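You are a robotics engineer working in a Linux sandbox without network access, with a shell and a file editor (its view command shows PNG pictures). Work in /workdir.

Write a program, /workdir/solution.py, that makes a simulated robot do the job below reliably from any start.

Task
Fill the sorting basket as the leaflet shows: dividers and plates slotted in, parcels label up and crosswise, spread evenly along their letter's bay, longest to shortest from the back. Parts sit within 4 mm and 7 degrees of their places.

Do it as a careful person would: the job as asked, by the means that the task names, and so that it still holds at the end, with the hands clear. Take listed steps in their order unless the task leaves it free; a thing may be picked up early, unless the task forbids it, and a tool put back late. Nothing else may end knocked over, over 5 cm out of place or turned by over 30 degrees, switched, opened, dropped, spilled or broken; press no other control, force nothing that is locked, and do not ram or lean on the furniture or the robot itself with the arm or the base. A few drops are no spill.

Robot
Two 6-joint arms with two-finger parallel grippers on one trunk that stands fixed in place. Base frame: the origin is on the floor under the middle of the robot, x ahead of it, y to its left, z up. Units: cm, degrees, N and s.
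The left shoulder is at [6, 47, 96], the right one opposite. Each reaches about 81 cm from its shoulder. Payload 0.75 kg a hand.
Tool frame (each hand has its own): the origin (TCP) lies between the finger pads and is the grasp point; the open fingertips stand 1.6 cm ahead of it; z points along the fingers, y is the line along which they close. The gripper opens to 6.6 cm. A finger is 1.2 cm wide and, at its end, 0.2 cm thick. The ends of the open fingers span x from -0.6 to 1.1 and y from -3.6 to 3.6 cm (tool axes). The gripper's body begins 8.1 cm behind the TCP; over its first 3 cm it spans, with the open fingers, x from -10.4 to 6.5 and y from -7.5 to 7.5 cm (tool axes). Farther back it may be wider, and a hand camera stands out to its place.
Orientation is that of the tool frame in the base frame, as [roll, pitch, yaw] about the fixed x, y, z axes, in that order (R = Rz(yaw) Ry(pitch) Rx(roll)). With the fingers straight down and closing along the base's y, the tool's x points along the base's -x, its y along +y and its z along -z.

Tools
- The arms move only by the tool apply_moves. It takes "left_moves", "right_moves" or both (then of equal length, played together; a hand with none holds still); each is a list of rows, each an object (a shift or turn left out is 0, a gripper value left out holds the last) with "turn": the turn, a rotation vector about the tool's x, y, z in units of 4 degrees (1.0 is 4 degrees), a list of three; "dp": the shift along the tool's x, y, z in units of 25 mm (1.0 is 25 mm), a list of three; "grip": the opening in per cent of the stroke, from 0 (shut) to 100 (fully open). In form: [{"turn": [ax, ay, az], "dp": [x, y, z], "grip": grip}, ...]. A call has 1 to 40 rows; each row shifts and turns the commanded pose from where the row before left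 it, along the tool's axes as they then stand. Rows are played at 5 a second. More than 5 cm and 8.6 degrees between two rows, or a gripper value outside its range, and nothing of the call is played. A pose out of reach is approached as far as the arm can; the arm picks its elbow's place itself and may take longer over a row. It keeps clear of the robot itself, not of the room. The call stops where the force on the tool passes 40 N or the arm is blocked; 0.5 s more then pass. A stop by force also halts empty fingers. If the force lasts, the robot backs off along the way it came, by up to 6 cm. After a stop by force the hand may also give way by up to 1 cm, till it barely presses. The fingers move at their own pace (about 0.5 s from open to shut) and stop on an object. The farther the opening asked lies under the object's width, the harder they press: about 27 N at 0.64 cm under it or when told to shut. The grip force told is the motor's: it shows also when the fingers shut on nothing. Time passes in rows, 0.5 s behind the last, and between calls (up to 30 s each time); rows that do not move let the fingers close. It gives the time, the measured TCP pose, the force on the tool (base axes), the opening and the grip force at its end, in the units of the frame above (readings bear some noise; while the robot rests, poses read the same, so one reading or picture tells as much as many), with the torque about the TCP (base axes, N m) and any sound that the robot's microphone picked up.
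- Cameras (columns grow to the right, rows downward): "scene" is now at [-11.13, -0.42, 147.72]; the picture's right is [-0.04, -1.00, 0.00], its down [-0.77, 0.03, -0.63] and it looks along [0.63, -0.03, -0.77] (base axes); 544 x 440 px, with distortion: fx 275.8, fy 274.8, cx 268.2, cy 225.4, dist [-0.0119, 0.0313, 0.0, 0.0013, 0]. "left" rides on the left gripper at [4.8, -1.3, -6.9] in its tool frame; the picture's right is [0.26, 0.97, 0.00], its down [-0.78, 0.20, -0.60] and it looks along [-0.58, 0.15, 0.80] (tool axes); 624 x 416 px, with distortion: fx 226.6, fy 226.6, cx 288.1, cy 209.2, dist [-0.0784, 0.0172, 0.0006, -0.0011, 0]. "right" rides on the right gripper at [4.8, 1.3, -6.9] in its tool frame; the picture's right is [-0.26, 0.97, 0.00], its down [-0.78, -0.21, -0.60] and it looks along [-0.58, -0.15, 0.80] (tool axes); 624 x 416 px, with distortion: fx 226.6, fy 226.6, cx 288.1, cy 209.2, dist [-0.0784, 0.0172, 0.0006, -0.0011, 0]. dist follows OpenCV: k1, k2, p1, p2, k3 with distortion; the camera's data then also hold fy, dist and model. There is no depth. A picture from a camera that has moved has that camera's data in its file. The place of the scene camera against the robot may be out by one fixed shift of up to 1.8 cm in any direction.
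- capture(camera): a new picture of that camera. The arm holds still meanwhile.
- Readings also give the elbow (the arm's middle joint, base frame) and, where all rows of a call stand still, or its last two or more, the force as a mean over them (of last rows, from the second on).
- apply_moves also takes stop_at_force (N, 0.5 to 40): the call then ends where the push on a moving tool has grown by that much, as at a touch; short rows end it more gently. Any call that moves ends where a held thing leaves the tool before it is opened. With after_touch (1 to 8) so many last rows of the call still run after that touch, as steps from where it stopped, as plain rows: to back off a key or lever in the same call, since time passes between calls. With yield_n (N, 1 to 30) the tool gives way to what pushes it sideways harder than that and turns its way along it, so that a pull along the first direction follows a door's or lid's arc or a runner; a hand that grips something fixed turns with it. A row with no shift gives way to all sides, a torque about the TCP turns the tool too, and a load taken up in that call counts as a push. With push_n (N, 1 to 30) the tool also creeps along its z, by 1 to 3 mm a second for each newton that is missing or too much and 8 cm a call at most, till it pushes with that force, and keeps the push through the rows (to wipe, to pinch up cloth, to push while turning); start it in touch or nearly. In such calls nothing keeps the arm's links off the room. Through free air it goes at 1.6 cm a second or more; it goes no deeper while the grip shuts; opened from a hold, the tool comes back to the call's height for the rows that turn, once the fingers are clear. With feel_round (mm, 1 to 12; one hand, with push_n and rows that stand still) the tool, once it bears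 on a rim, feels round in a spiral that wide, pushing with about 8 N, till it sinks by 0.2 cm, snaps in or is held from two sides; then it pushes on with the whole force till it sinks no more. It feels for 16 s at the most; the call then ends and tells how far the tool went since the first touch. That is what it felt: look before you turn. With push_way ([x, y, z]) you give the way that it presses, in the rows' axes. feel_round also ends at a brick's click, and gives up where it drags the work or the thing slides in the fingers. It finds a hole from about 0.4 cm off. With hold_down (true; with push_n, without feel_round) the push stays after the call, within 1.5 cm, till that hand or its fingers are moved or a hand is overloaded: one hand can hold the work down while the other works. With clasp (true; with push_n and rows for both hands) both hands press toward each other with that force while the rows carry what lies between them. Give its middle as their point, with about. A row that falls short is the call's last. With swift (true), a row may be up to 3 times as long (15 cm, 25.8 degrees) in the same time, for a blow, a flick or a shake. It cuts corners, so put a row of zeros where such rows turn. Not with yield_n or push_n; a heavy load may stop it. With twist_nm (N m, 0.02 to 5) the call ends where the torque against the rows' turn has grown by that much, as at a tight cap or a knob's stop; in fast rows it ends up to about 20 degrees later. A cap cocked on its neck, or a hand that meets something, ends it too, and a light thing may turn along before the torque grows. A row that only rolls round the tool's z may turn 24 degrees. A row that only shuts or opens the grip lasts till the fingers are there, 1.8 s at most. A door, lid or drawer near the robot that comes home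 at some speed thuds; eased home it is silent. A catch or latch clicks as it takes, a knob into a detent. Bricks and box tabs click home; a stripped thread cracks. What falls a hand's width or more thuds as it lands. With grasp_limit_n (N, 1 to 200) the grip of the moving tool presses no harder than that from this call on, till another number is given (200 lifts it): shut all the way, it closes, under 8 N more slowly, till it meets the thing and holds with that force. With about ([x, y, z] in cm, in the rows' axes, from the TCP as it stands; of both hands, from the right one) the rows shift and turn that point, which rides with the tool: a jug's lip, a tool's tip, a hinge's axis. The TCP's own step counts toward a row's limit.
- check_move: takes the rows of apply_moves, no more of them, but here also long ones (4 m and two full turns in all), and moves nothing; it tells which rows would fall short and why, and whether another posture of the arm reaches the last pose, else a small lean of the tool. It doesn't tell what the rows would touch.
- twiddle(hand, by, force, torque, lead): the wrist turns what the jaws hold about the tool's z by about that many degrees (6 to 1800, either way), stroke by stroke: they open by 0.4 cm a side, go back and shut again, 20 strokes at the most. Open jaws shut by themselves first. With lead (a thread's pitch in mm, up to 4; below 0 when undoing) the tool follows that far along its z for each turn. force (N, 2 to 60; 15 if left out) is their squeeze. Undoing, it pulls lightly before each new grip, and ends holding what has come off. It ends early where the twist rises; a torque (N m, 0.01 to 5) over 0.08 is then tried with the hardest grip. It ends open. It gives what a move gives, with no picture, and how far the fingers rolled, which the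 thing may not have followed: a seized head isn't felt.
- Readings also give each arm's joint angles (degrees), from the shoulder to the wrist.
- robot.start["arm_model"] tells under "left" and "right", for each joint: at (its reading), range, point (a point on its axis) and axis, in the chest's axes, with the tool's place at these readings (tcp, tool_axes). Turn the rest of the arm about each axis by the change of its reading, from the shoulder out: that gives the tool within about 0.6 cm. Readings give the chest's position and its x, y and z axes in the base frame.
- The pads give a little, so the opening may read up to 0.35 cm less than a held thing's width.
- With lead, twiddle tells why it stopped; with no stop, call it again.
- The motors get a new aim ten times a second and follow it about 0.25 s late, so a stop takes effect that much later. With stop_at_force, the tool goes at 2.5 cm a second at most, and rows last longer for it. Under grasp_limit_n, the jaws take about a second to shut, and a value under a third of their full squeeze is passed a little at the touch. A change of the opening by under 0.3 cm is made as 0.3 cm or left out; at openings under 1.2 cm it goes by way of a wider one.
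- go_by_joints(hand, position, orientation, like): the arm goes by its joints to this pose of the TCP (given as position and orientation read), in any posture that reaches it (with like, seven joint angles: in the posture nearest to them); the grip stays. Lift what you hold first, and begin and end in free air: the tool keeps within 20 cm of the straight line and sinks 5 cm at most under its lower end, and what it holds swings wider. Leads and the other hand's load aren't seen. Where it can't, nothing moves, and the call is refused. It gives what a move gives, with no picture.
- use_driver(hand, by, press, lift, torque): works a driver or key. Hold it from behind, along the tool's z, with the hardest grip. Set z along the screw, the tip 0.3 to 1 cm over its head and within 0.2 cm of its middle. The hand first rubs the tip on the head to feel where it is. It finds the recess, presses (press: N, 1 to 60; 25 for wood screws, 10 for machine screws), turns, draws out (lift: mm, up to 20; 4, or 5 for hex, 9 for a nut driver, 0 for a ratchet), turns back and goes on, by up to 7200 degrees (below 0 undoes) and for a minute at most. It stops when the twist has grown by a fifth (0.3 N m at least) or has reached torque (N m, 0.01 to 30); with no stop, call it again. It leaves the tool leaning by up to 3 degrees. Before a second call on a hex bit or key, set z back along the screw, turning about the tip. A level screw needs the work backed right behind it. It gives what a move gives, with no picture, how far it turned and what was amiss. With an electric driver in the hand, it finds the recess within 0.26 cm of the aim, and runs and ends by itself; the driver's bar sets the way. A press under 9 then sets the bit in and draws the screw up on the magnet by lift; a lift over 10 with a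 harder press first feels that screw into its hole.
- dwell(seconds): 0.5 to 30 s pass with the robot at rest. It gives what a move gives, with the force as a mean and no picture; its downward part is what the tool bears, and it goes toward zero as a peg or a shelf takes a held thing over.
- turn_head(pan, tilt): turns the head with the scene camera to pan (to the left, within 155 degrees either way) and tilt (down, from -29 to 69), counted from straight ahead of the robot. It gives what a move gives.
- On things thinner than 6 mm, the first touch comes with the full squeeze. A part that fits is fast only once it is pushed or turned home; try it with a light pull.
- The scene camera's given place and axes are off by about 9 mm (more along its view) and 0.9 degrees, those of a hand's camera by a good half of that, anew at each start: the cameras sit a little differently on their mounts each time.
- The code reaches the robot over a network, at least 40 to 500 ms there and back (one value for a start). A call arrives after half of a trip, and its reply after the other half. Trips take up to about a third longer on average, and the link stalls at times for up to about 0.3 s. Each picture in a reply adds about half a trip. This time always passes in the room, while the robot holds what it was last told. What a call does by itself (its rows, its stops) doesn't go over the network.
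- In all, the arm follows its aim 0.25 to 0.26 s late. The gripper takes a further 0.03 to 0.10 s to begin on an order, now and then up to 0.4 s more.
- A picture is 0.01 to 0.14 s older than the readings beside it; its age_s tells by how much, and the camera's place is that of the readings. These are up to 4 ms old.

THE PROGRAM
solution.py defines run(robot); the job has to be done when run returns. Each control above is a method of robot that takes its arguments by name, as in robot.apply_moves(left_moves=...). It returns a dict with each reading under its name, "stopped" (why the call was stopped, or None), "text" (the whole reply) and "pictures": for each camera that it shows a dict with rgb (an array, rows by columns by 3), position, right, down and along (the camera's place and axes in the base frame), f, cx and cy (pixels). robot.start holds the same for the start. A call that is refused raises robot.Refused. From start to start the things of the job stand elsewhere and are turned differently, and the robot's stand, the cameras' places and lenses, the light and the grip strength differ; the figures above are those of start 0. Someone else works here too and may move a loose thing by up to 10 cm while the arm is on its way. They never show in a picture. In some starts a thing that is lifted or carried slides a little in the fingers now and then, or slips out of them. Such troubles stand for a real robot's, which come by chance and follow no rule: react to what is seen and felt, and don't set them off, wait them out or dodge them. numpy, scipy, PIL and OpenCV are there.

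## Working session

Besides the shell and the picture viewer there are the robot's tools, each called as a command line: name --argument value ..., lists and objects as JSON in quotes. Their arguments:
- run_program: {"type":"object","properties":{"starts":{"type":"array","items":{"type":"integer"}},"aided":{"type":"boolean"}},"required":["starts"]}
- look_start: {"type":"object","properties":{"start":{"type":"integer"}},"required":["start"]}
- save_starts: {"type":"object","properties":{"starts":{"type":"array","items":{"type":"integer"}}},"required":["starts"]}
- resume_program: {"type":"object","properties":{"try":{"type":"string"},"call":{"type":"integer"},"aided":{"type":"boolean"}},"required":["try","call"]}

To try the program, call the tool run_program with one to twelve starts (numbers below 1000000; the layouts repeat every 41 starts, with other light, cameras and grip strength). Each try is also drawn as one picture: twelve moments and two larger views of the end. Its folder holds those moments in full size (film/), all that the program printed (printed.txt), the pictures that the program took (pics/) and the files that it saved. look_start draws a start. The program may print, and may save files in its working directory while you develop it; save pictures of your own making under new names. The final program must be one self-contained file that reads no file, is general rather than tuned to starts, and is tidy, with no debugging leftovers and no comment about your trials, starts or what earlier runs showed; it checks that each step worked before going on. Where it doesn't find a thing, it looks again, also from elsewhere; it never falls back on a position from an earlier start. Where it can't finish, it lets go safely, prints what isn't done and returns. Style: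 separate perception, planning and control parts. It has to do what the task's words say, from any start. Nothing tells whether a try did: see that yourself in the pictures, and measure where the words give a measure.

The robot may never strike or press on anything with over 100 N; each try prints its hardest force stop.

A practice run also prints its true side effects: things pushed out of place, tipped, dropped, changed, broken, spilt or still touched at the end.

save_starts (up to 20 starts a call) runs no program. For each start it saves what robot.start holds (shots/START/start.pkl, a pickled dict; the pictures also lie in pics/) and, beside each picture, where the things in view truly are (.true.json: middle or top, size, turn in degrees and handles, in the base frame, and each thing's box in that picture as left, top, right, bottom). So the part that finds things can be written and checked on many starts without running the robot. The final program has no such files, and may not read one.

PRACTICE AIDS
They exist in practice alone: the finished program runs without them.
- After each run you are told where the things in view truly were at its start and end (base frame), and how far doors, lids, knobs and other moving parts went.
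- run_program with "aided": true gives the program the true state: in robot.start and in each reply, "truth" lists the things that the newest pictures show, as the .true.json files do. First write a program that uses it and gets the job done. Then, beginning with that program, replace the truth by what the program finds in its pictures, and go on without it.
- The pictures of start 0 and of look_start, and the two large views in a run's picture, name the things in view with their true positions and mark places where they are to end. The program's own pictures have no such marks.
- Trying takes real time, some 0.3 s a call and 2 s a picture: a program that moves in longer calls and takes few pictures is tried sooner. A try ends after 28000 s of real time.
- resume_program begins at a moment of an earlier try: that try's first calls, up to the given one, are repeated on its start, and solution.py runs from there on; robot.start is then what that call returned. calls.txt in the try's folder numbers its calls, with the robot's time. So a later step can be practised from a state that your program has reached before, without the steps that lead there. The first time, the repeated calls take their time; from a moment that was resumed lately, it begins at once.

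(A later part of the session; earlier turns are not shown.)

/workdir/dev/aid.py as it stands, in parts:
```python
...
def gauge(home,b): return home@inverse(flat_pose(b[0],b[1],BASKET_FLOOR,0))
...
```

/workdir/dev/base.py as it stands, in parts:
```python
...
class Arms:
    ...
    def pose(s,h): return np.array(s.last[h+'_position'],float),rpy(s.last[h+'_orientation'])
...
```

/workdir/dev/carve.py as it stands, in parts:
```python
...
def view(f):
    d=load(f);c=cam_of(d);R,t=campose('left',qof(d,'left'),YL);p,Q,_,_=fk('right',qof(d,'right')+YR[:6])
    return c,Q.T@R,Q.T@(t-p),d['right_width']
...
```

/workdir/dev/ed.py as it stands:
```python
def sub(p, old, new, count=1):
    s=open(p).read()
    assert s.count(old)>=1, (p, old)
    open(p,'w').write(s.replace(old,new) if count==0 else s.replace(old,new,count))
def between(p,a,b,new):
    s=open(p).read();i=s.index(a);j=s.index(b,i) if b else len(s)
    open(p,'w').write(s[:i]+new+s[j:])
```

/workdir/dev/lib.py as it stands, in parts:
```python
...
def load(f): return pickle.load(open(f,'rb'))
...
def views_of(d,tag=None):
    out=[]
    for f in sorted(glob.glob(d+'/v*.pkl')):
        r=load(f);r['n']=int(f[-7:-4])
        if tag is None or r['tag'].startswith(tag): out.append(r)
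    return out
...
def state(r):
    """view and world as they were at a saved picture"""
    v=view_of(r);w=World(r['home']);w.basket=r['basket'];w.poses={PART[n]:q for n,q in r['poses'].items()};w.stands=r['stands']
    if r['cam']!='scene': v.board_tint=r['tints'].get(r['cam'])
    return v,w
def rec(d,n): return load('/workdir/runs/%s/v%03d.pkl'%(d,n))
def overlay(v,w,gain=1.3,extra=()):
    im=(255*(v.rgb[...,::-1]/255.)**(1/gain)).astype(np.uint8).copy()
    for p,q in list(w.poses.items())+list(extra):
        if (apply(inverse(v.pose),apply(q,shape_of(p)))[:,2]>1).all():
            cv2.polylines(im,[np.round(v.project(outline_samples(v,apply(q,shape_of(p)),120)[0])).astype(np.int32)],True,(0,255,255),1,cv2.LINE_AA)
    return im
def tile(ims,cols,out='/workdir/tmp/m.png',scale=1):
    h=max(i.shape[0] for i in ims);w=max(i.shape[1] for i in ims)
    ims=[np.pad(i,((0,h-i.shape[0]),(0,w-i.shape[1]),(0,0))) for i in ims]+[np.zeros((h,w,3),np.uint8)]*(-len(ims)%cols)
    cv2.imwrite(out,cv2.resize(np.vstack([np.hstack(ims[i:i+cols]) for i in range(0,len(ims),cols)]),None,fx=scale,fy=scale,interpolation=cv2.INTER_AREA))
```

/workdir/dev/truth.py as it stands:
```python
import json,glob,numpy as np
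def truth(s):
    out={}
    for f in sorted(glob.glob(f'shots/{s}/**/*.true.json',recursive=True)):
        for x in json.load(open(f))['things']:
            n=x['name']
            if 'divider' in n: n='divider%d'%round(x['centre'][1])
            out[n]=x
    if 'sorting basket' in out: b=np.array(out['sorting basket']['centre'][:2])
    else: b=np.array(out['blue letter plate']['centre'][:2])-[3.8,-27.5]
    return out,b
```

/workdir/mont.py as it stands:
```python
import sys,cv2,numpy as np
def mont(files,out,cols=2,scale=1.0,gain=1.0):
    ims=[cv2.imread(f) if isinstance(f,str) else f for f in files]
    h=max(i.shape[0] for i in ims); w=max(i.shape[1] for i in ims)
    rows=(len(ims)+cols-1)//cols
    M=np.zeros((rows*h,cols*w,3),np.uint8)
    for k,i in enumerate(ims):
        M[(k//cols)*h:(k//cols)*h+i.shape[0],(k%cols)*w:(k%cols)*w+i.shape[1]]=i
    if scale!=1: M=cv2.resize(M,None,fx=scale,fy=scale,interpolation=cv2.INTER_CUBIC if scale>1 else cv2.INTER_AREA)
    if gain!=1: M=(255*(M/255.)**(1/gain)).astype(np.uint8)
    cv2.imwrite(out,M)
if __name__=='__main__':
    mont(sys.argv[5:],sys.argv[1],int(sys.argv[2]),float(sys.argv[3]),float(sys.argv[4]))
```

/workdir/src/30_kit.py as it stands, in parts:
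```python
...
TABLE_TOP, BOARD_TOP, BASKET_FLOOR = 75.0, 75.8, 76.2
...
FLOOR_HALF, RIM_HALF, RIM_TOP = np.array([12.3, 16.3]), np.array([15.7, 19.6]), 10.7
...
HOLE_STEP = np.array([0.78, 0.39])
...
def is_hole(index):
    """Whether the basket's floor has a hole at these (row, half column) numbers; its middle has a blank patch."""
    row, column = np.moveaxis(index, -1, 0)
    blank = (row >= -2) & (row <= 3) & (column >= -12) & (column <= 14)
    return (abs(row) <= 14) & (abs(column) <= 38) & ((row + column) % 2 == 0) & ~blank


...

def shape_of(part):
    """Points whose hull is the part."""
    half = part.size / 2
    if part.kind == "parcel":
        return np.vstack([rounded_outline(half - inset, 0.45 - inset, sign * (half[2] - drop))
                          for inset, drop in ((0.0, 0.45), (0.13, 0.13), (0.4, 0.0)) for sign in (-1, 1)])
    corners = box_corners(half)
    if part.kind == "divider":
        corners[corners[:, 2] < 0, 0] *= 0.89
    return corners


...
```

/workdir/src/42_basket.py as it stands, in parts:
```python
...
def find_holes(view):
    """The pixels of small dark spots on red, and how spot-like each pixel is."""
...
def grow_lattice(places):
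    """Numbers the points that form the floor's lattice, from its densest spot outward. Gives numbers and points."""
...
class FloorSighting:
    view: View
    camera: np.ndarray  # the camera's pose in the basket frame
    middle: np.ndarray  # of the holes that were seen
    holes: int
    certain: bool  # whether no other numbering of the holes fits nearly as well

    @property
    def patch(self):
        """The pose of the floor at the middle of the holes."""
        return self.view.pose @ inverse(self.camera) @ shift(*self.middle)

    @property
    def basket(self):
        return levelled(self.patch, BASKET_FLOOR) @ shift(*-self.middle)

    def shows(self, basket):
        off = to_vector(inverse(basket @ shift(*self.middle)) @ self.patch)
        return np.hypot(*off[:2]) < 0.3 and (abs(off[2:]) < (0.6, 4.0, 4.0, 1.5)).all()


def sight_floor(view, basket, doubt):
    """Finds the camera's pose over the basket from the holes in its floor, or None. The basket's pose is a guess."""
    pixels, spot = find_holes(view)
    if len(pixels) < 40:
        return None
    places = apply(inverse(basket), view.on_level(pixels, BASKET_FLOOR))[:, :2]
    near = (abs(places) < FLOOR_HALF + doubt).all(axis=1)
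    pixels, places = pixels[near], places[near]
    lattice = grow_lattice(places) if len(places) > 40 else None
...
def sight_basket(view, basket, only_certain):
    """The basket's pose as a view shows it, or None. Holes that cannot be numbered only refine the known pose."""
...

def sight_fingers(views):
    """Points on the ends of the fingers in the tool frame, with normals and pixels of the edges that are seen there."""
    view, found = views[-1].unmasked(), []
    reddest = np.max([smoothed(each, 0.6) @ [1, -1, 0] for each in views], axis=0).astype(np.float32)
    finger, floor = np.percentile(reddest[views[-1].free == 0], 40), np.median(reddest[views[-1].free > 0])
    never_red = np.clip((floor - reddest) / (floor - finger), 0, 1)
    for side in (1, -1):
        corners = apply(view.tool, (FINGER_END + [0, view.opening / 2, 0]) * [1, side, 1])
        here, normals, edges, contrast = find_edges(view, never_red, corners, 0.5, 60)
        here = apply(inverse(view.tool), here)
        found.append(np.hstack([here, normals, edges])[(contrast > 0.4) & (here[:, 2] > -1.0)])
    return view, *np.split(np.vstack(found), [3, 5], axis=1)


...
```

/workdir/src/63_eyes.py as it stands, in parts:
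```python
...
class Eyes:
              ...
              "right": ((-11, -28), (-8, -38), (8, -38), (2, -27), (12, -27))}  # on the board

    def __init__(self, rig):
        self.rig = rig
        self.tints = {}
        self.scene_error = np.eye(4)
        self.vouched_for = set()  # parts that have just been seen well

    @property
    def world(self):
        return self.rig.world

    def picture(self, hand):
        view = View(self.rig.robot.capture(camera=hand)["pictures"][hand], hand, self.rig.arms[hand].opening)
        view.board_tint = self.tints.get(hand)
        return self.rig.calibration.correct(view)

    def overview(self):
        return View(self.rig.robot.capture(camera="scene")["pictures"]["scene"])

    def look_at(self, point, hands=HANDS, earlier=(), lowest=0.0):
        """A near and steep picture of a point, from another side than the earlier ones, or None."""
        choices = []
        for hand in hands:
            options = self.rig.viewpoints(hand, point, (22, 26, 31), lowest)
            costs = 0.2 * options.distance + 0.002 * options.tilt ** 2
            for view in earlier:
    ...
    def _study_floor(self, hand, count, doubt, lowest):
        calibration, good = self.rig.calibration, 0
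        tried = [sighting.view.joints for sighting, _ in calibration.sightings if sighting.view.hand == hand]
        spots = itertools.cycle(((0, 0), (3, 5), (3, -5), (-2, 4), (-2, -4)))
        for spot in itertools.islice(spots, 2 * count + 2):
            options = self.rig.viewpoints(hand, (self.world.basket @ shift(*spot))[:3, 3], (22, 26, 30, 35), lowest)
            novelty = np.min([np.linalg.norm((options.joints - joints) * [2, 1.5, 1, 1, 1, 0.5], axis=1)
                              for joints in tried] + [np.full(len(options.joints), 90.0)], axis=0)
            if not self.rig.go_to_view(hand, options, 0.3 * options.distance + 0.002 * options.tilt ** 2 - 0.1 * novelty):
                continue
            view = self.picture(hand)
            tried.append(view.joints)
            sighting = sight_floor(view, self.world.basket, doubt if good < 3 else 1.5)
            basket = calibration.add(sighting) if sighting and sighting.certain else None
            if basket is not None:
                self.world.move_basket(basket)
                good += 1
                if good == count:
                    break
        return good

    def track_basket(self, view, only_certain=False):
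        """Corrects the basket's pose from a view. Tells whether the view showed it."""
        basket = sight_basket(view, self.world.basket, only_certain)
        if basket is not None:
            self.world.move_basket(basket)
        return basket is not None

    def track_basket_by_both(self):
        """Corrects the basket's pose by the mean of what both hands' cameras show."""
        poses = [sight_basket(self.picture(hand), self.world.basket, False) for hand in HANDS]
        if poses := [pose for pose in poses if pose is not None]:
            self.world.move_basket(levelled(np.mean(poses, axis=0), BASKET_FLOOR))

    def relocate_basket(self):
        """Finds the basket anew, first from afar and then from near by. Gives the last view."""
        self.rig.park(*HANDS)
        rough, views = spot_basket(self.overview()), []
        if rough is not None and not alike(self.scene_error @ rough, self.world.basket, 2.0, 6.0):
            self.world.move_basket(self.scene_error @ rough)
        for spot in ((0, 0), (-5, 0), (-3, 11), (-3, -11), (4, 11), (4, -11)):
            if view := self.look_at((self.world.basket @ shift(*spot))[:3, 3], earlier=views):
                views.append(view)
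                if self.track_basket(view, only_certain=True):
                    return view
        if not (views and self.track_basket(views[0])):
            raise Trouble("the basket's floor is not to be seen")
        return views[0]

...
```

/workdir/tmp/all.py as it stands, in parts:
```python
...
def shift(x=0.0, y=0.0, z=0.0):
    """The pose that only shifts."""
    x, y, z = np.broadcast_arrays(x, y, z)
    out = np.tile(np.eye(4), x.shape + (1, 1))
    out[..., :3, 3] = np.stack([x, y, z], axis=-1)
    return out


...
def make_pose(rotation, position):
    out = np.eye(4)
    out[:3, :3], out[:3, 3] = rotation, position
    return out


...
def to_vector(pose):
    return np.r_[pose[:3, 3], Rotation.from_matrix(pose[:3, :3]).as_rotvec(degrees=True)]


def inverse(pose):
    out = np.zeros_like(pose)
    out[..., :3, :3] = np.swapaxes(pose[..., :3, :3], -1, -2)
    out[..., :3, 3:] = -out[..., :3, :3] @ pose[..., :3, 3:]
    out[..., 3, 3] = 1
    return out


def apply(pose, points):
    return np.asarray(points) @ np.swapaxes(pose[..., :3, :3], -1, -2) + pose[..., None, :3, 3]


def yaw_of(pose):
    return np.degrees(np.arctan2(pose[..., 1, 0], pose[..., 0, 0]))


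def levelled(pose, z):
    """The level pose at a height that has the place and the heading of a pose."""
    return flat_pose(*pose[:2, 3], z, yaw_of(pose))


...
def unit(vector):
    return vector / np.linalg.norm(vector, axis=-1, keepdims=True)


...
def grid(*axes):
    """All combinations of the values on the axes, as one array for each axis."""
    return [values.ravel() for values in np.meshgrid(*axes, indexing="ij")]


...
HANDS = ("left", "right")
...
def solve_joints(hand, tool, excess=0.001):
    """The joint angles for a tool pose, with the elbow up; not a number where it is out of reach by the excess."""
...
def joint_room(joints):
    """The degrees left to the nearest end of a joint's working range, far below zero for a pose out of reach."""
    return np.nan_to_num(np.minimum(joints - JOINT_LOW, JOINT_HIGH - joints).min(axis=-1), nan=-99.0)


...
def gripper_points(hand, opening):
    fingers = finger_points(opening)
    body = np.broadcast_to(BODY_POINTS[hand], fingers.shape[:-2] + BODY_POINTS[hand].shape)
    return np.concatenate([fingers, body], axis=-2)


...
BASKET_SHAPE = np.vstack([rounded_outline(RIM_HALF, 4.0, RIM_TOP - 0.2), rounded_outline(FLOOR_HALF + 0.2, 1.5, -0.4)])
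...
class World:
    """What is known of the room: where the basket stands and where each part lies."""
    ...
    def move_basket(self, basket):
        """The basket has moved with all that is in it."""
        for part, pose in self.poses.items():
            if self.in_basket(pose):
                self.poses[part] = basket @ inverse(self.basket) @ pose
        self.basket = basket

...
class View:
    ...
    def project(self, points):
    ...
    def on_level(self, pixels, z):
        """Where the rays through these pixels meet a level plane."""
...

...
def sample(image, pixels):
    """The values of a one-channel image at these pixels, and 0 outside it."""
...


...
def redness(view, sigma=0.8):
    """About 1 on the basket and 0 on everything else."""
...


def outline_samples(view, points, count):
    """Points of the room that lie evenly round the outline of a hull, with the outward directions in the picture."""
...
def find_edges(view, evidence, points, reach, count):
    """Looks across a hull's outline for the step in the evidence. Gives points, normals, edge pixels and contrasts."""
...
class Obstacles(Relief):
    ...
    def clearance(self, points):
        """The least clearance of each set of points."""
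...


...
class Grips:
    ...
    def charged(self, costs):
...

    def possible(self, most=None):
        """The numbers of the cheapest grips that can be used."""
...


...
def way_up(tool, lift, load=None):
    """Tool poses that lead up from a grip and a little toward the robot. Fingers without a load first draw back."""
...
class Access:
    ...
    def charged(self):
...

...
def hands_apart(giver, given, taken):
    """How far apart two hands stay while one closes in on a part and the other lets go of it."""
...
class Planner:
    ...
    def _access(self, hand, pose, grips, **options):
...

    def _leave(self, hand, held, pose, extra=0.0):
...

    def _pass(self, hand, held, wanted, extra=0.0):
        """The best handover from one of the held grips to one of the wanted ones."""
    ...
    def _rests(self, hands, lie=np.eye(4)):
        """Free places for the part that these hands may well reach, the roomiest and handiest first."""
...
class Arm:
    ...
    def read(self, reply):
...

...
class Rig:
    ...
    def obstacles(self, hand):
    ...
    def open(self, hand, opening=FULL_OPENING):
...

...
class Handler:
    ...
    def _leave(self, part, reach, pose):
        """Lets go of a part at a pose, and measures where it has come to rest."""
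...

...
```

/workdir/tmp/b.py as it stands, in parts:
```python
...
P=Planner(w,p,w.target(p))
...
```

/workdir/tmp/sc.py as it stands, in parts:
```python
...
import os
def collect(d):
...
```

```bash
cd /workdir && cat > tmp/d.py <<'E'
exec(open('/workdir/tmp/sc.py').read().split("if __name__")[0])
rows=[]
for d in ('017_start12','017_start0','016_start7'):
    for s in collect(d)[::2]:
        if len(s['holes'])<120: continue
        v,w=state(rec(d,s['n']));v.pose=s['camera']
        here,nm,ed,c=find_edges(v,redness(v),BASKET_SHAPE,0.7,200)
        size=np.linalg.norm(here-v.pose[:3,3],axis=1)/v.focal[0];gap=((ed-v.project(here))*nm).sum(1)*size
        ray=unit(here-v.pose[:3,3])
        rows.append(np.column_stack([here,gap,c,ray]))
R=np.vstack(rows);print(len(R),(R[:,4]>.5).mean());R=R[R[:,4]>.5]
top=R[:,2]>10.3
for nm,sel,k,sg in (('back',top&(R[:,0]>15.6),0,1),('front',top&(R[:,0]<-15.6),0,-1),('left',top&(R[:,1]>19.5),1,1),('right',top&(R[:,1]<-19.5),1,-1)):
    Q=R[sel];ang=np.degrees(np.arctan2(sg*Q[:,5+k],-Q[:,7]));al=Q[:,1-k]
    print(nm,len(Q),'by angle',[(a,round(float(np.median(Q[(ang>=a)&(ang<a+15),3])),2),int(((ang>=a)&(ang<a+15)).sum())) for a in range(-15,76,15) if ((ang>=a)&(ang<a+15)).sum()>10])
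    print('    along',[(a,round(float(np.median(Q[(al>=a)&(al<a+2),3])),2)) for a in range(-16,16,2) if ((al>=a)&(al<a+2)).sum()>5])
Q=R[top&(abs(R[:,0])<15.6)&(abs(R[:,1])<19.5)];print('corner',len(Q),np.percentile(Q[:,3],[10,50,90]))
Q=R[~top];print('low',len(Q),np.percentile(Q[:,3],[10,50,90]))
E
python3 tmp/d.py; cat > tmp/a.py <<'E'
exec(open('/workdir/dev/lib.py').read())
ims=[]
for d,n in (('017_start4',95),('017_start4',107),('017_start4',84),('017_start4',85),('017_start0',157),('017_start4',178)):
    r=rec(d,n);v,w=state(r);im=overlay(v,World(w.home));
    for p in v.project(outline_samples(v,apply(w.basket,BASKET_SHAPE),300)[0]): cv2.circle(im,tuple(np.round(p).astype(int)),1,(255,255,0),-1)
    ims.append(im)
tile(ims,2)
E
python3 tmp/a.py
```

```text
4726 0.6950909860347017
back 646 by angle [(-15, -0.08, 146), (0, -0.12, 98), (15, -0.16, 37), (30, -0.18, 199), (45, -0.18, 93), (60, -0.16, 72)]
    along [(-16, -0.17), (-14, -0.16), (-12, -0.14), (-10, -0.13), (-8, -0.14), (-6, -0.12), (-4, -0.13), (-2, -0.04), (0, 0.05), (2, -0.19), (4, -0.19), (6, -0.14), (8, -0.15), (10, -0.11), (12, -0.08), (14, -0.14)]
front 1074 by angle [(-15, 0.12, 44), (0, -0.16, 100), (15, -0.16, 312), (30, -0.15, 334), (45, 0.07, 182), (60, 0.15, 102)]
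    along [(-16, -0.03), (-14, -0.09), (-12, -0.12), (-10, -0.16), (-8, -0.15), (-6, -0.14), (-4, -0.13), (-2, -0.1), (0, -0.04), (2, -0.0), (4, 0.01), (6, -0.05), (8, -0.15), (10, -0.18), (12, -0.18), (14, -0.18)]
left 521 by angle [(-15, 0.08, 94), (0, -0.17, 35), (15, -0.01, 130), (30, -0.29, 154), (45, -0.29, 63), (60, -0.22, 40)]
    along [(-12, -0.3), (-10, -0.3), (-8, -0.31), (-6, 0.09), (-4, 0.1), (-2, 0.17), (0, 0.16), (2, 0.19), (4, 0.09), (6, -0.27), (8, -0.28), (10, -0.28)]
right 290 by angle [(0, -0.22, 18), (15, -0.38, 23), (30, -0.13, 48), (45, -0.31, 113), (60, -0.19, 85)]
    along [(-12, -0.15), (-10, -0.22), (-8, -0.24), (-6, -0.16), (4, 0.17), (6, -0.27), (8, -0.23), (10, -0.3)]
corner 426 [-0.17 -0.03  0.24]
low 328 [-0.34 -0.    0.17]
```

View /workdir/tmp/m.png

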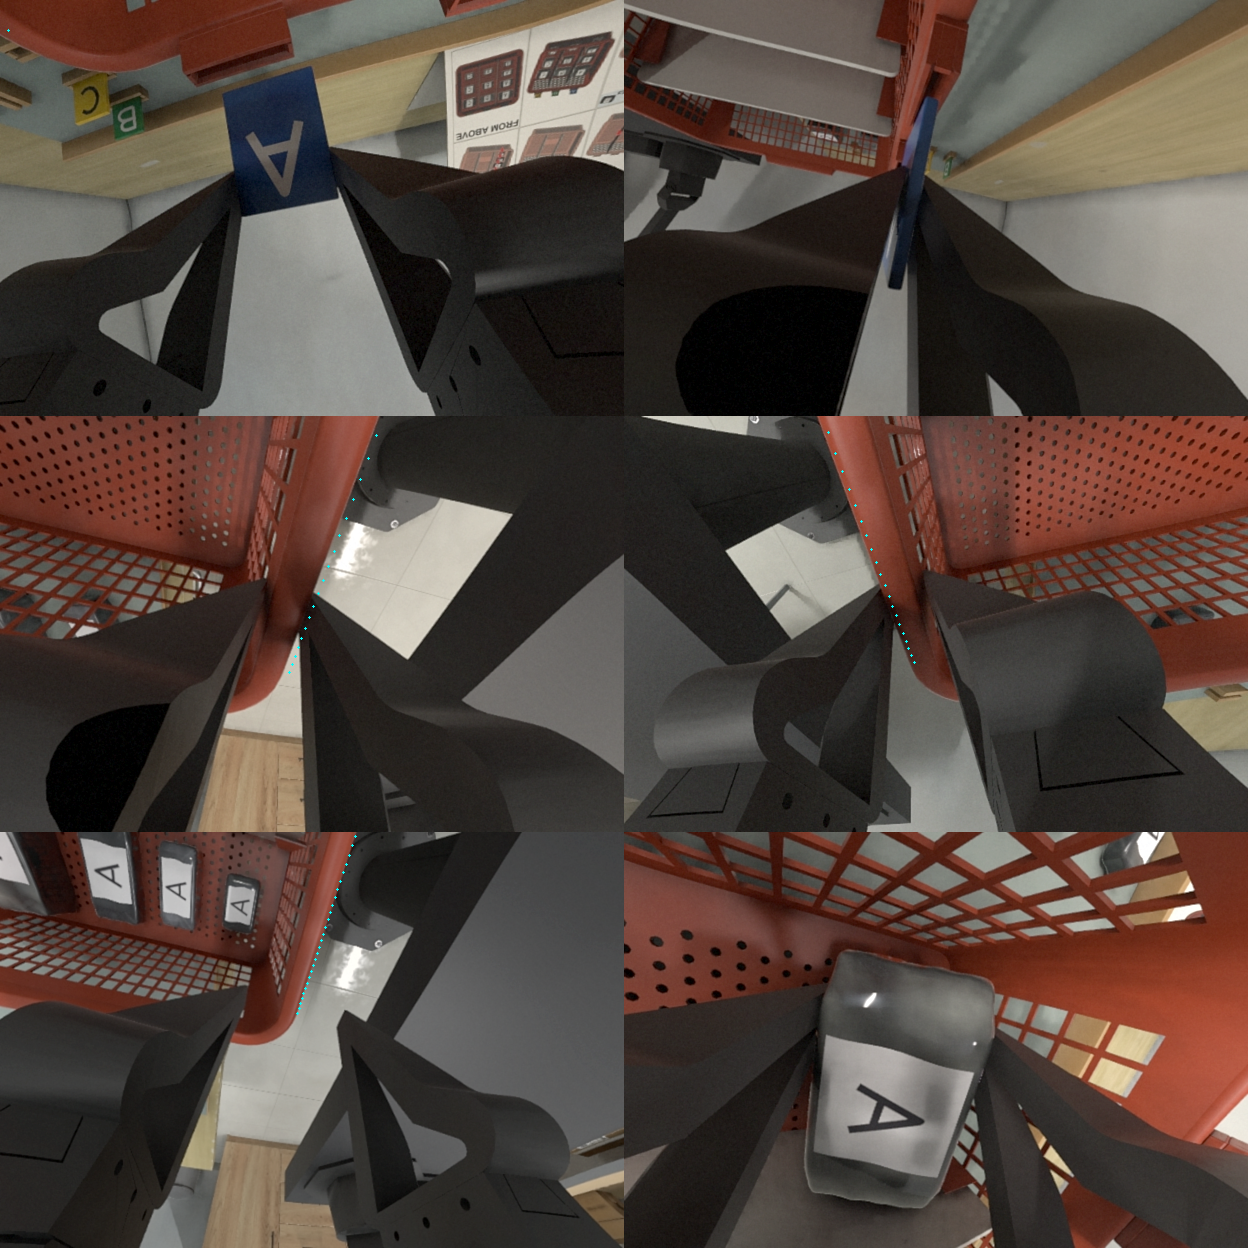

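```bash
cd /workdir && cp -r src src_017 && cat dev/ed.py && python3 - <<'E'
import sys;sys.path.insert(0,'/workdir/dev')
from ed import *
s=open('/workdir/src/42_basket.py').read()
a=s.index('def sight_floor');b=s.index('def sight_fingers')
new='''def rim_votes(view, camera, offsets):
    """How many points on the edge of the rim show where they should, for each offset of a camera over the basket."""
    here = copy.copy(view)
    here.pose, edge = camera, RIM_EDGE[:, :3] - offsets[:, None]
    across = unit(np.cross(edge - camera[:3, 3], np.cross(RIM_EDGE[:, 3:], [0, 0, -1])))
    inside, outside = here.project(edge - 0.28 * across), here.project(edge + 0.28 * across)
    in_sight = (across[..., 2] > -0.2) & (sample(view.free, inside) * sample(view.free, outside) > 0.99)
    red = redness(view)
    return (in_sight * (sample(red, inside) - sample(red, outside))).sum(axis=1)


def sight_floor(view, basket, doubt, trust=0.0):
    """Finds the camera's pose over the basket from the holes in its floor, or None.

    The holes are numbered by the floor's blank patch, its borders and the rim, within the doubt about the basket's
    pose. The numbering that agrees with this pose gets the trust as a lead.
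    """
    pixels, spot = find_holes(view)
    if len(pixels) < 40:
        return None
    places = apply(inverse(basket), view.on_level(pixels, BASKET_FLOOR))[:, :2]
    near = (abs(places) < FLOOR_HALF + doubt).all(axis=1)
    pixels, places = pixels[near], places[near]
    lattice = grow_lattice(places) if len(places) > 40 else None
    if lattice is None:
        return None
    numbers, expected, matched, nearest, seed = lattice
    # A lattice place beside a hole that shows plain red lies in the blank patch or beyond the last row.
    beside = ~matched & (cKDTree(expected[matched]).query(expected)[0] < 1.0)
    at = view.project(apply(basket, np.column_stack([expected, np.zeros(len(expected))])))
    plain = beside & (sample(redness(view, 2.0), at) > 0.9) & (abs(sample(spot, at)) < 0.012)
    steps = np.ceil(doubt / HOLE_STEP).astype(int) + 2
    shifts = np.column_stack(grid(*[np.arange(-n, n + 1) for n in steps])) + np.round(seed / HOLE_STEP).astype(int)
    shifts = shifts[shifts.sum(axis=1) % 2 == 0]
    scores = is_hole(numbers[matched] + shifts[:, None]).sum(axis=1) - is_hole(numbers[plain] + shifts[:, None]).sum(1)
    first = shifts[np.argmax(scores)]
    used = matched & is_hole(numbers + first)
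    holes = np.column_stack([(numbers[used] + first) * HOLE_STEP, np.zeros(used.sum())])
    if len(holes) < 40:
        return None
    guess = inverse(view.pose) @ basket
    _, spin, place = cv2.solvePnP(holes, pixels[nearest[used]], view.matrix, view.lens,
                                  cv2.Rodrigues(guess[:3, :3])[0], guess[:3, 3:].copy(), useExtrinsicGuess=True)
    camera, middle = inverse(make_pose(cv2.Rodrigues(spin)[0], place[:, 0])), holes.mean(axis=0)
    offsets = np.column_stack([(shifts - first) * HOLE_STEP, np.zeros(len(shifts))])
    seen = guess[:3, :3].T @ (apply(inverse(camera), [middle])[0] - guess[:3, 3])
    moved = np.hypot(*(seen - middle - offsets)[:, :2].T)
    agrees = (moved < 0.39) & (abs(yaw_of(camera @ guess)) < 1.5)
    scores = scores + rim_votes(view, camera, offsets) + trust * agrees - 2 * moved / doubt
    second, best = np.argsort(scores)[-2:]
    return FloorSighting(view, shift(*offsets[best]) @ camera, middle + offsets[best], len(holes),
                         scores[best] - scores[second])


'''
open('/workdir/src/42_basket.py','w').write(s[:a]+new+s[b:])
s=open('/workdir/src/30_kit.py').read()
s=s.replace('''def shape_of(part):''','''# Points on the outer edge of the rim, beside the corners, handles and pockets, each with its outward direction.
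RIM_EDGE = np.array([(-15.55, y, 10.45, -1, 0, 0) for y in np.arange(-15, 15.1, 1.25)]
                    + [(15.55, side * y, 10.45, 1, 0, 0) for side in (1, -1) for y in (3.5, 4.5, 5.5, 6.5, 7.5, 15)]
                    + [(end * x, side * 19.33, 10.45, 0, side, 0) for side in (1, -1) for end in (1, -1)
                       for x in (6.5, 7.5, 8.5, 9.5, 10.5, 11.5)])


def shape_of(part):''').replace("-0.4)])\n\n\n# Points on the outer","-0.4)])\n# Points on the outer")
open('/workdir/src/30_kit.py','w').write(s)
s=open('/workdir/src/42_basket.py').read()
s=s.replace("    certain: bool  # whether no other numbering of the holes fits nearly as well","    lead: float  # of this numbering of the holes over the next best")
open('/workdir/src/42_basket.py','w').write(s)
E
cat > tmp/c.py <<'E'
exec(open('/workdir/dev/lib.py').read())
rows=[]
for d in sys.argv[1:]:
    V=views_of('runs/'+d);b0=[t for q in V for t in q['truth'] or [] if t['name']=='sorting basket'][0]['centre'][:2]
    for i,r in enumerate(V):
        if r['cam']=='scene' or 'basket' not in r or r['tag'] in('survey',): continue
        v,w=state(r);s=sight_floor(v,w.basket,11.0)
        if s is None or not s.shows(s.basket): continue
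        T=[t for t in r['truth'] if t['name']=='sorting basket']
        if not T: 
            near=[t for q in V[max(0,i-3):i+4] for t in q['truth'] or [] if t['name']=='sorting basket' and r['tag']!='slide']
            T=near[:1]
        G=gauge(V[-1]['home'],b0)
        rows.append((d,r['n'],r['tag'][:9],s.holes,s.lead,to_vector(inverse(w.basket)@s.basket)[[0,1,5]],(apply(G,[T[0]['centre']])[0]-s.basket[:3,3])[:2] if T else None))
pickle.dump(rows,open('tmp/cert_%s.pkl'%sys.argv[1],'wb'))
E
cat > tmp/c2.py <<'E'
import pickle,numpy as np
np.set_printoptions(precision=2,suppress=True,linewidth=200)
R=pickle.load(open('/workdir/tmp/cert_017_start4.pkl','rb'))+pickle.load(open('/workdir/tmp/cert_017_start0.pkl','rb'))
print(len(R))
for r in R:
    if abs(r[5][:2]).max()>.6 and r[4]>2.5 and (r[6] is None or abs(r[6]).max()>.5): print(r[0],r[1],r[2],r[3],'lead %.1f'%r[4],r[5],r[6])
for tag in ('cal','relocate','slide','result','grip','confirm'):
    L=np.array([r[4] for r in R if (abs(r[5][:2]).max()<.6 or tag=='cal') and r[2].startswith(tag)]);print(tag,np.histogram(L,[0,2,4,6,8,10,14,20,100])[0])
E
(python3 tmp/c.py 017_start4 016_start20 & python3 tmp/c.py 017_start0 017_start12 016_start7; wait); python3 tmp/c2.py
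```

```text
def sub(p, old, new, count=1):
    s=open(p).read()
    assert s.count(old)>=1, (p, old)
    open(p,'w').write(s.replace(old,new) if count==0 else s.replace(old,new,count))
def between(p,a,b,new):
    s=open(p).read();i=s.index(a);j=s.index(b,i) if b else len(s)
    open(p,'w').write(s[:i]+new+s[j:])
838
017_start4 9 cal 634 lead 8.2 [0.21 0.96 0.02] [-0.06 -0.69]
017_start4 143 search pl 217 lead 6.1 [0.09 2.22 0.07] [-0.18 -2.21]
017_start4 311 result pl 83 lead 4.5 [ 0.2  -1.04 -0.51] [-0.28  1.01]
017_start4 360 slide 87 lead 3.1 [-4.67 -0.01 -0.43] [4.56 0.05]
017_start4 374 slide 93 lead 2.7 [4.69 0.06 0.12] None
016_start20 1 cal 940 lead 46.5 [-1.04 -0.17  0.41] [-0.68 -1.43]
017_start0 7 cal 953 lead 44.2 [0.27 1.03 2.52] [0.7  0.18]
017_start0 28 search pl 106 lead 6.4 [-0.21  6.96  0.71] [ 0.13 -6.96]
017_start12 1 cal 917 lead 35.7 [ 1.12 -0.52  0.5 ] [-0.54  1.01]
017_start12 7 cal 900 lead 28.9 [ 1.13 -0.42  1.57] [-0.16  1.29]
017_start12 8 cal 922 lead 40.8 [-0.1   0.94 -0.14] [ 0.61 -0.49]
017_start12 145 result pl 55 lead 4.5 [ 0.1  -0.73 -1.49] [-0.1   0.73]
016_start7 7 cal 967 lead 44.0 [-1.39 -0.05  1.78] [1.78 0.21]
016_start7 130 grip squa 75 lead 4.8 [ 0.   -0.63 -0.31] [0.09 0.68]
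cal [ 0  0  0  0  1  0  2 60]
relocate [ 0  2  1  8 11 12  5  5]
slide [33 30 33 16 10 13 18 30]
result [ 1  2  4  7 14 24 24 10]
grip [24 23 19 22 22 31 19 42]
confirm [ 2  0  2  3  6  7 20 14]
```

```bash
cd /workdir && python3 - <<'E'
import sys;sys.path.insert(0,'/workdir/dev')
from ed import *
p='src/42_basket.py'
between(p,'    def shows(self, basket):','def rim_votes','''    @property
    def certain(self):
        return self.lead > 7.0

    @property
    def level(self):
        """Whether the floor seems to lie flat on the board, as it does unless other holes were taken for its own."""
        return (abs(to_vector(inverse(levelled(self.patch, BASKET_FLOOR)) @ self.patch)[2:5]) < (0.6, 4.0, 4.0)).all()


''')
sub(p,'def sight_fingers','''def sight_basket(view, basket, trust=12.0):
    """The basket's pose as a view shows it, or None."""
    sighting = sight_floor(view, basket, 11.0, trust)
    return sighting.basket if sighting and sighting.certain and sighting.level else None


def sight_fingers''')
p='src/63_eyes.py'
between(p,'    def track_basket(self, view','    def track_basket_by_both','''    def track_basket(self, view, **options):
        """Corrects the basket's pose from a view. Tells whether the view showed it."""
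        basket = sight_basket(view, self.world.basket, **options)
        if basket is not None:
            self.world.move_basket(basket)
        return basket is not None

''')
sub(p,"sight_basket(self.picture(hand), self.world.basket, False)","sight_basket(self.picture(hand), self.world.basket)")
sub(p,"self.track_basket(view, only_certain=True)","self.track_basket(view, trust=0.0)")
sub(p,"spots = itertools.cycle(((0, 0), (3, 5), (3, -5), (-2, 4), (-2, -4)))","spots = itertools.cycle(((0, 0), (4, 8), (4, -8), (-4, 6), (-4, -6)))")
E
cat > tmp/e.py <<'E'
exec(open('/workdir/dev/lib.py').read())
for d in sys.argv[1:]:
    c=collections.Counter();t=time.time();n=0
    for r in views_of('runs/'+d):
        if r['cam']=='scene' or r['tag'].split()[0] not in('slide','grip','result','confirm'): continue
        v,w=state(r);b=sight_basket(v,w.basket);n+=1
        if b is None:
            s=sight_floor(v,w.basket,11.,12.)
            if s: c[r['tag'].split()[0],'unsure' if s.level else 'tilted']+=1
            if s and r['tag']=='slide': print(d,r['n'],s.holes,'%.1f'%s.lead,s.level,to_vector(inverse(w.basket)@s.basket)[[0,1,5]])
        else:
            e=to_vector(inverse(w.basket)@b)[[0,1,5]];c[r['tag'].split()[0],'ok']+=1
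            if abs(e[:2]).max()>.5: print(d,r['n'],r['tag'],'JUMP',e)
    print(d,dict(c),(time.time()-t)/n)
E
(python3 tmp/e.py 017_start4 & python3 tmp/e.py 017_start0 017_start12; wait)
```

```text
017_start0 158 114 2.2 True [-0.11  0.12  0.01]
017_start0 188 71 6.8 True [-0.01  0.09 -0.15]
017_start0 199 60 9.1 False [0.2  0.03 0.99]
017_start0 201 43 12.0 False [0.33 0.2  1.6 ]
017_start0 203 53 14.6 False [0.04 0.1  1.02]
017_start0 206 86 2.9 True [ 0.11 -0.06 -0.18]
017_start0 {('slide', 'ok'): 55, ('grip', 'ok'): 46, ('result', 'ok'): 9, ('confirm', 'ok'): 6, ('grip', 'tilted'): 2, ('grip', 'unsure'): 1, ('slide', 'unsure'): 3, ('slide', 'tilted'): 3} 0.05612363203151806
017_start12 {('confirm', 'unsure'): 2, ('grip', 'ok'): 42, ('result', 'ok'): 16, ('confirm', 'ok'): 10, ('grip', 'unsure'): 2} 0.048827260148291494
017_start4 36 682 3.0 True [-0.02 -0.44 -0.06]
017_start4 68 186 5.2 True [-0.09  0.09  0.01]
017_start4 70 171 5.3 True [0.06 0.03 0.04]
017_start4 71 209 1.3 True [-0.06 -0.08  0.03]
017_start4 76 284 2.0 True [ 0.17 -0.36 -0.04]
017_start4 77 349 5.1 True [ 0.01  0.37 -0.08]
017_start4 82 134 1.3 True [-1.61 -0.43 -0.89]
017_start4 88 132 0.7 True [-3.16 -0.4  -0.89]
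017_start4 90 130 1.3 True [-1.64 -0.43 -1.03]
017_start4 260 result wide parcel JUMP [ 2.35 -0.62  5.64]
017_start4 263 40 0.1 False [-4.02  9.97 -4.43]
017_start4 269 59 3.9 True [-0.15 -0.21 -0.54]
017_start4 285 51 1.5 False [ 0.38 -0.23  1.05]
017_start4 287 50 0.9 True [-2.07 10.55  1.81]
017_start4 316 43 0.2 False [1.08 7.78 2.56]
017_start4 318 55 0.6 False [-2.85  9.97  4.83]
017_start4 325 155 3.0 True [ 0.18 -0.34  0.06]
017_start4 347 43 8.8 False [-0.16  0.07 -0.66]
017_start4 348 90 5.2 True [0.1  0.39 0.11]
017_start4 349 49 0.3 True [ 0.16  9.42 -1.69]
017_start4 355 50 4.8 False [ 0.03 -0.02  0.56]
017_start4 359 54 3.1 True [0.13 0.04 0.38]
017_start4 366 85 6.1 True [ 0.03 -0.02 -0.29]
017_start4 369 49 12.0 False [ 0.25 -0.05  1.83]
017_start4 374 93 2.7 True [4.69 0.06 0.12]
017_start4 376 106 6.2 True [-0.06  0.05 -0.47]
017_start4 377 77 1.3 True [ 4.57  0.02 -0.27]
017_start4 379 73 5.8 True [-0.02  0.15 -0.42]
017_start4 384 56 1.1 False [-3.72 10.71  2.86]
017_start4 386 52 3.1 True [-0.1   0.4   0.38]
017_start4 410 44 0.1 False [-2.79  7.15  2.16]
017_start4 415 51 0.3 False [ -0.71 -11.16  -4.16]
017_start4 471 57 6.9 True [0.12 0.1  1.03]
017_start4 475 40 0.9 False [-3.27 11.09  5.13]
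017_start4 {('slide', 'ok'): 156, ('slide', 'unsure'): 22, ('grip', 'ok'): 32, ('result', 'ok'): 64, ('confirm', 'ok'): 21, ('grip', 'tilted'): 3, ('grip', 'unsure'): 5, ('confirm', 'unsure'): 1, ('slide', 'tilted'): 11, ('result', 'tilted'): 1, ('result', 'unsure'): 3} 0.055291382953374074
```

```bash
cd /workdir && python3 - <<'E'
import sys;sys.path.insert(0,'/workdir/dev')
from ed import *
p='src/42_basket.py'
sub(p,'''    @property
    def certain(self):
        return self.lead > 7.0

''','')
sub(p,"    lead: float  # of this numbering of the holes over the next best","    certain: bool  # whether the numbering of the holes is beyond doubt")
sub(p,'''    return FloorSighting(view, shift(*offsets[best]) @ camera, middle + offsets[best], len(holes),
                         scores[best] - scores[second])''','''    certain = scores[best] > scores[second] + 7 or trust * agrees[best] > 0
    return FloorSighting(view, shift(*offsets[best]) @ camera, middle + offsets[best], len(holes), certain)''')
sub(p,'''def sight_basket(view, basket, trust=12.0):
    """The basket's pose as a view shows it, or None."""
    sighting = sight_floor(view, basket, 11.0, trust)''','''def sight_basket(view, basket, doubt=11.0, trust=10.0):
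    """The basket's pose as a view shows it, or None."""
    sighting = sight_floor(view, basket, doubt, trust)''')
p='src/63_eyes.py'
sub(p,"sight_basket(self.picture(hand), self.world.basket)","sight_basket(self.picture(hand), self.world.basket, doubt=0.5, trust=6.0)")
E
cat > tmp/b2.py <<'E'
exec(open('/workdir/tmp/b.py').read().split("for h in HANDS:")[0])
a=P._access('left',w.poses[p],P.grips,tipping_cost=.6).charged()
arr=P.arrival('right').charged()
for pose in P._rests({'left'})[:6]:
    o=P._leave('left',a,pose,6)
    holds=P._access('left',pose,P.grips).charged()
    t=time.time();pl=P._pass('left',holds,arr)
    print(to_vector(inverse(w.board)@pose)[[0,1,5]],o.cost,len(holds.possible()),pl.cost,time.time()-t)
# all grips: best hands-apart for each (axis, angle)
g=P.grips;best={}
for k in range(len(g.costs)):
    G=g.poses[k]
    if abs(G[2,1])>.5: continue
    ax_='xyz'[np.argmax(abs(G[:3,1]))];ang=int(round(np.degrees(np.arctan2(G[0 if ax_=='y' else 1,2],-G[2,2]))))
    if abs(ang)>80: continue
    idx=arr.possible();room=hands_apart('left',g[np.full(len(idx),k)],arr[idx]).max()
    best[ax_,ang]=max(best.get((ax_,ang),0),room)
print({k:round(float(v),2) for k,v in sorted(best.items())})
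E
python3 tmp/b2.py
```

```text
149 [  55.31   26.13   77.2     0.06    0.08 -164.37] [39.93 -8.85 75.8   0.    0.    0.01]
[ -0.  33. -90.] 26.766167894060523 303 inf 0.002768278121948242
[ -0.  33. 180.] 26.766167894060523 346 inf 0.0025670528411865234
[-0. 33. 90.] 26.766167894060523 303 14.368779820129479 0.030682802200317383
[-0. 33.  0.] 26.766167894060523 346 inf 0.002506256103515625
[ 3. 39.  0.] 26.766167894060523 357 inf 0.0028073787689208984
[ 3. 39. 90.] 26.766167894060523 371 inf 0.0036513805389404297
{('x', -80): 0.96, ('x', -70): 0.0, ('x', -60): 0.0, ('x', -50): 0.0, ('x', -40): 0.0, ('x', -30): 0.0, ('x', -20): 0.0, ('x', -10): 0.0, ('x', 0): 0.0, ('x', 10): 0.0, ('x', 20): 0.0, ('x', 30): 0.0, ('x', 40): 0.0, ('x', 50): 0.0, ('x', 60): 0.0, ('x', 70): 0.0, ('x', 80): 0.96, ('y', -80): 1.3, ('y', -70): 1.28, ('y', -60): 1.22, ('y', -50): 0.46, ('y', -40): 0.0, ('y', -30): 0.0, ('y', -20): 0.0, ('y', -10): 0.0, ('y', 0): 0.0, ('y', 10): 0.0, ('y', 20): 0.0, ('y', 30): 0.0, ('y', 40): 0.0, ('y', 50): 0.0, ('y', 60): 0.0, ('y', 70): 1.12, ('y', 80): 1.18}
```

```bash
cd /workdir && cat > tmp/b3.py <<'E'
exec(open('/workdir/tmp/b.py').read().split("for h in HANDS:")[0])
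x,y=np.meshgrid(np.arange(64,46,-1.),np.arange(36,14,-1.),indexing='ij')
print(np.round(P.obstacles.at(np.dstack([x,y]))[...,0]-75).astype(int))
a=P._access('left',w.poses[p],P.grips,tipping_cost=.6)
g=P.grips;T=w.poses[p]@g.poses
sel=np.nonzero((abs(g.poses[:,1,1])>.9)&(T[:,2,2]<-.95)&(g.costs<.01))[0]
for k in sel:
    way=way_up(T[k],a.lift);J=solve_joints('left',way)
    print(to_vector(T[k]),J[0],joint_room(J).min(),P.obstacles.clearance(apply(way,gripper_points('left',5.3))),a.costs[k])
E
python3 tmp/b3.py
```

```text
149 [  55.31   26.13   77.2     0.06    0.08 -164.37] [39.93 -8.85 75.8   0.    0.    0.01]
[[2 2 2 2 2 2 2 2 2 2 2 2 2 2 2 2 2 2 2 2 2 2]
 [0 0 0 0 0 0 0 0 0 0 0 0 0 0 0 0 0 0 0 0 0 0]
 [0 0 0 0 0 0 0 0 0 0 0 0 0 0 0 0 0 0 0 0 0 0]
 [0 0 0 0 0 0 0 0 0 0 0 0 0 0 0 0 0 0 0 0 0 0]
 [0 0 0 0 0 0 0 0 0 0 0 0 0 0 0 0 0 0 0 0 0 0]
 [0 4 4 4 4 4 4 4 4 4 4 4 4 4 4 4 4 4 4 4 4 4]
 [0 0 0 0 0 0 0 0 0 0 0 0 0 0 0 0 0 0 0 0 0 0]
 [0 0 0 0 0 0 0 0 0 0 0 0 0 0 0 0 0 0 0 0 0 0]
 [0 0 0 0 0 0 0 0 0 0 0 0 0 0 0 0 0 0 0 0 0 0]
 [0 0 0 0 0 0 0 0 0 0 0 0 0 0 0 0 0 0 0 0 0 0]
 [0 0 0 0 0 0 0 0 0 0 0 0 0 0 0 0 0 0 0 0 0 0]
 [0 0 0 0 0 0 0 0 0 0 0 0 0 0 0 0 0 0 0 0 0 0]
 [0 0 0 0 0 0 0 0 0 0 0 0 0 0 0 0 0 0 0 0 0 0]
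 [0 0 0 0 0 0 0 0 0 0 0 0 0 0 0 0 0 0 0 0 0 0]
 [0 0 0 0 0 0 0 0 0 0 0 0 0 0 0 0 0 0 0 0 0 0]
 [0 0 0 0 0 0 0 0 0 0 0 0 0 0 0 0 0 0 0 0 0 0]
 [0 0 0 0 0 0 0 0 0 0 0 0 0 0 0 0 0 0 0 0 0 0]
 [0 0 0 0 0 0 0 0 0 0 0 0 0 0 0 0 0 0 0 0 0 0]]
[ 55.31  26.13  78.12 176.38  24.21 -15.37] [  20.76   55.54   54.46    5.97   78.13 -145.25] 10.456322217849127 [0.02 0.5  0.7  1.   1.57 2.57 3.  ] inf
[  55.6    26.21   78.06   23.13 -168.54    1.94] [20.58 56.21 53.23  5.93 78.7  34.64] 9.787674349108407 [0.   0.25 0.5  0.75 1.   1.5  2.25] inf
[  55.16   26.09   78.1  -178.27  -24.46   -0.06] [  23.07   48.76   67.37   -0.08   63.87 -141.27] 17.241938352964063 [0.3  0.75 1.   1.5  1.7  2.7  3.  ] inf
[ 55.45  26.17  78.1  -24.46 178.29   0.09] [22.87 49.24 66.42 -0.08 64.34 38.53] 16.76364588594275 [0.3 1.  1.  1.5 1.7 2.7 3. ] inf
[  55.01   26.05   78.06 -176.26  -24.18  -15.49] [  25.63   43.92   77.72   -8.55   51.12 -133.79] 22.079266604473283 [0.75 1.   1.45 1.5  1.76 2.67 3.  ] inf
[ 55.3   26.13  78.12 -23.11 168.46   2.11] [25.41 44.25 76.94 -8.46 51.53 45.88] 21.74615941523445 [0.75 1.   1.5  1.5  2.17 2.66 3.  ] inf
```

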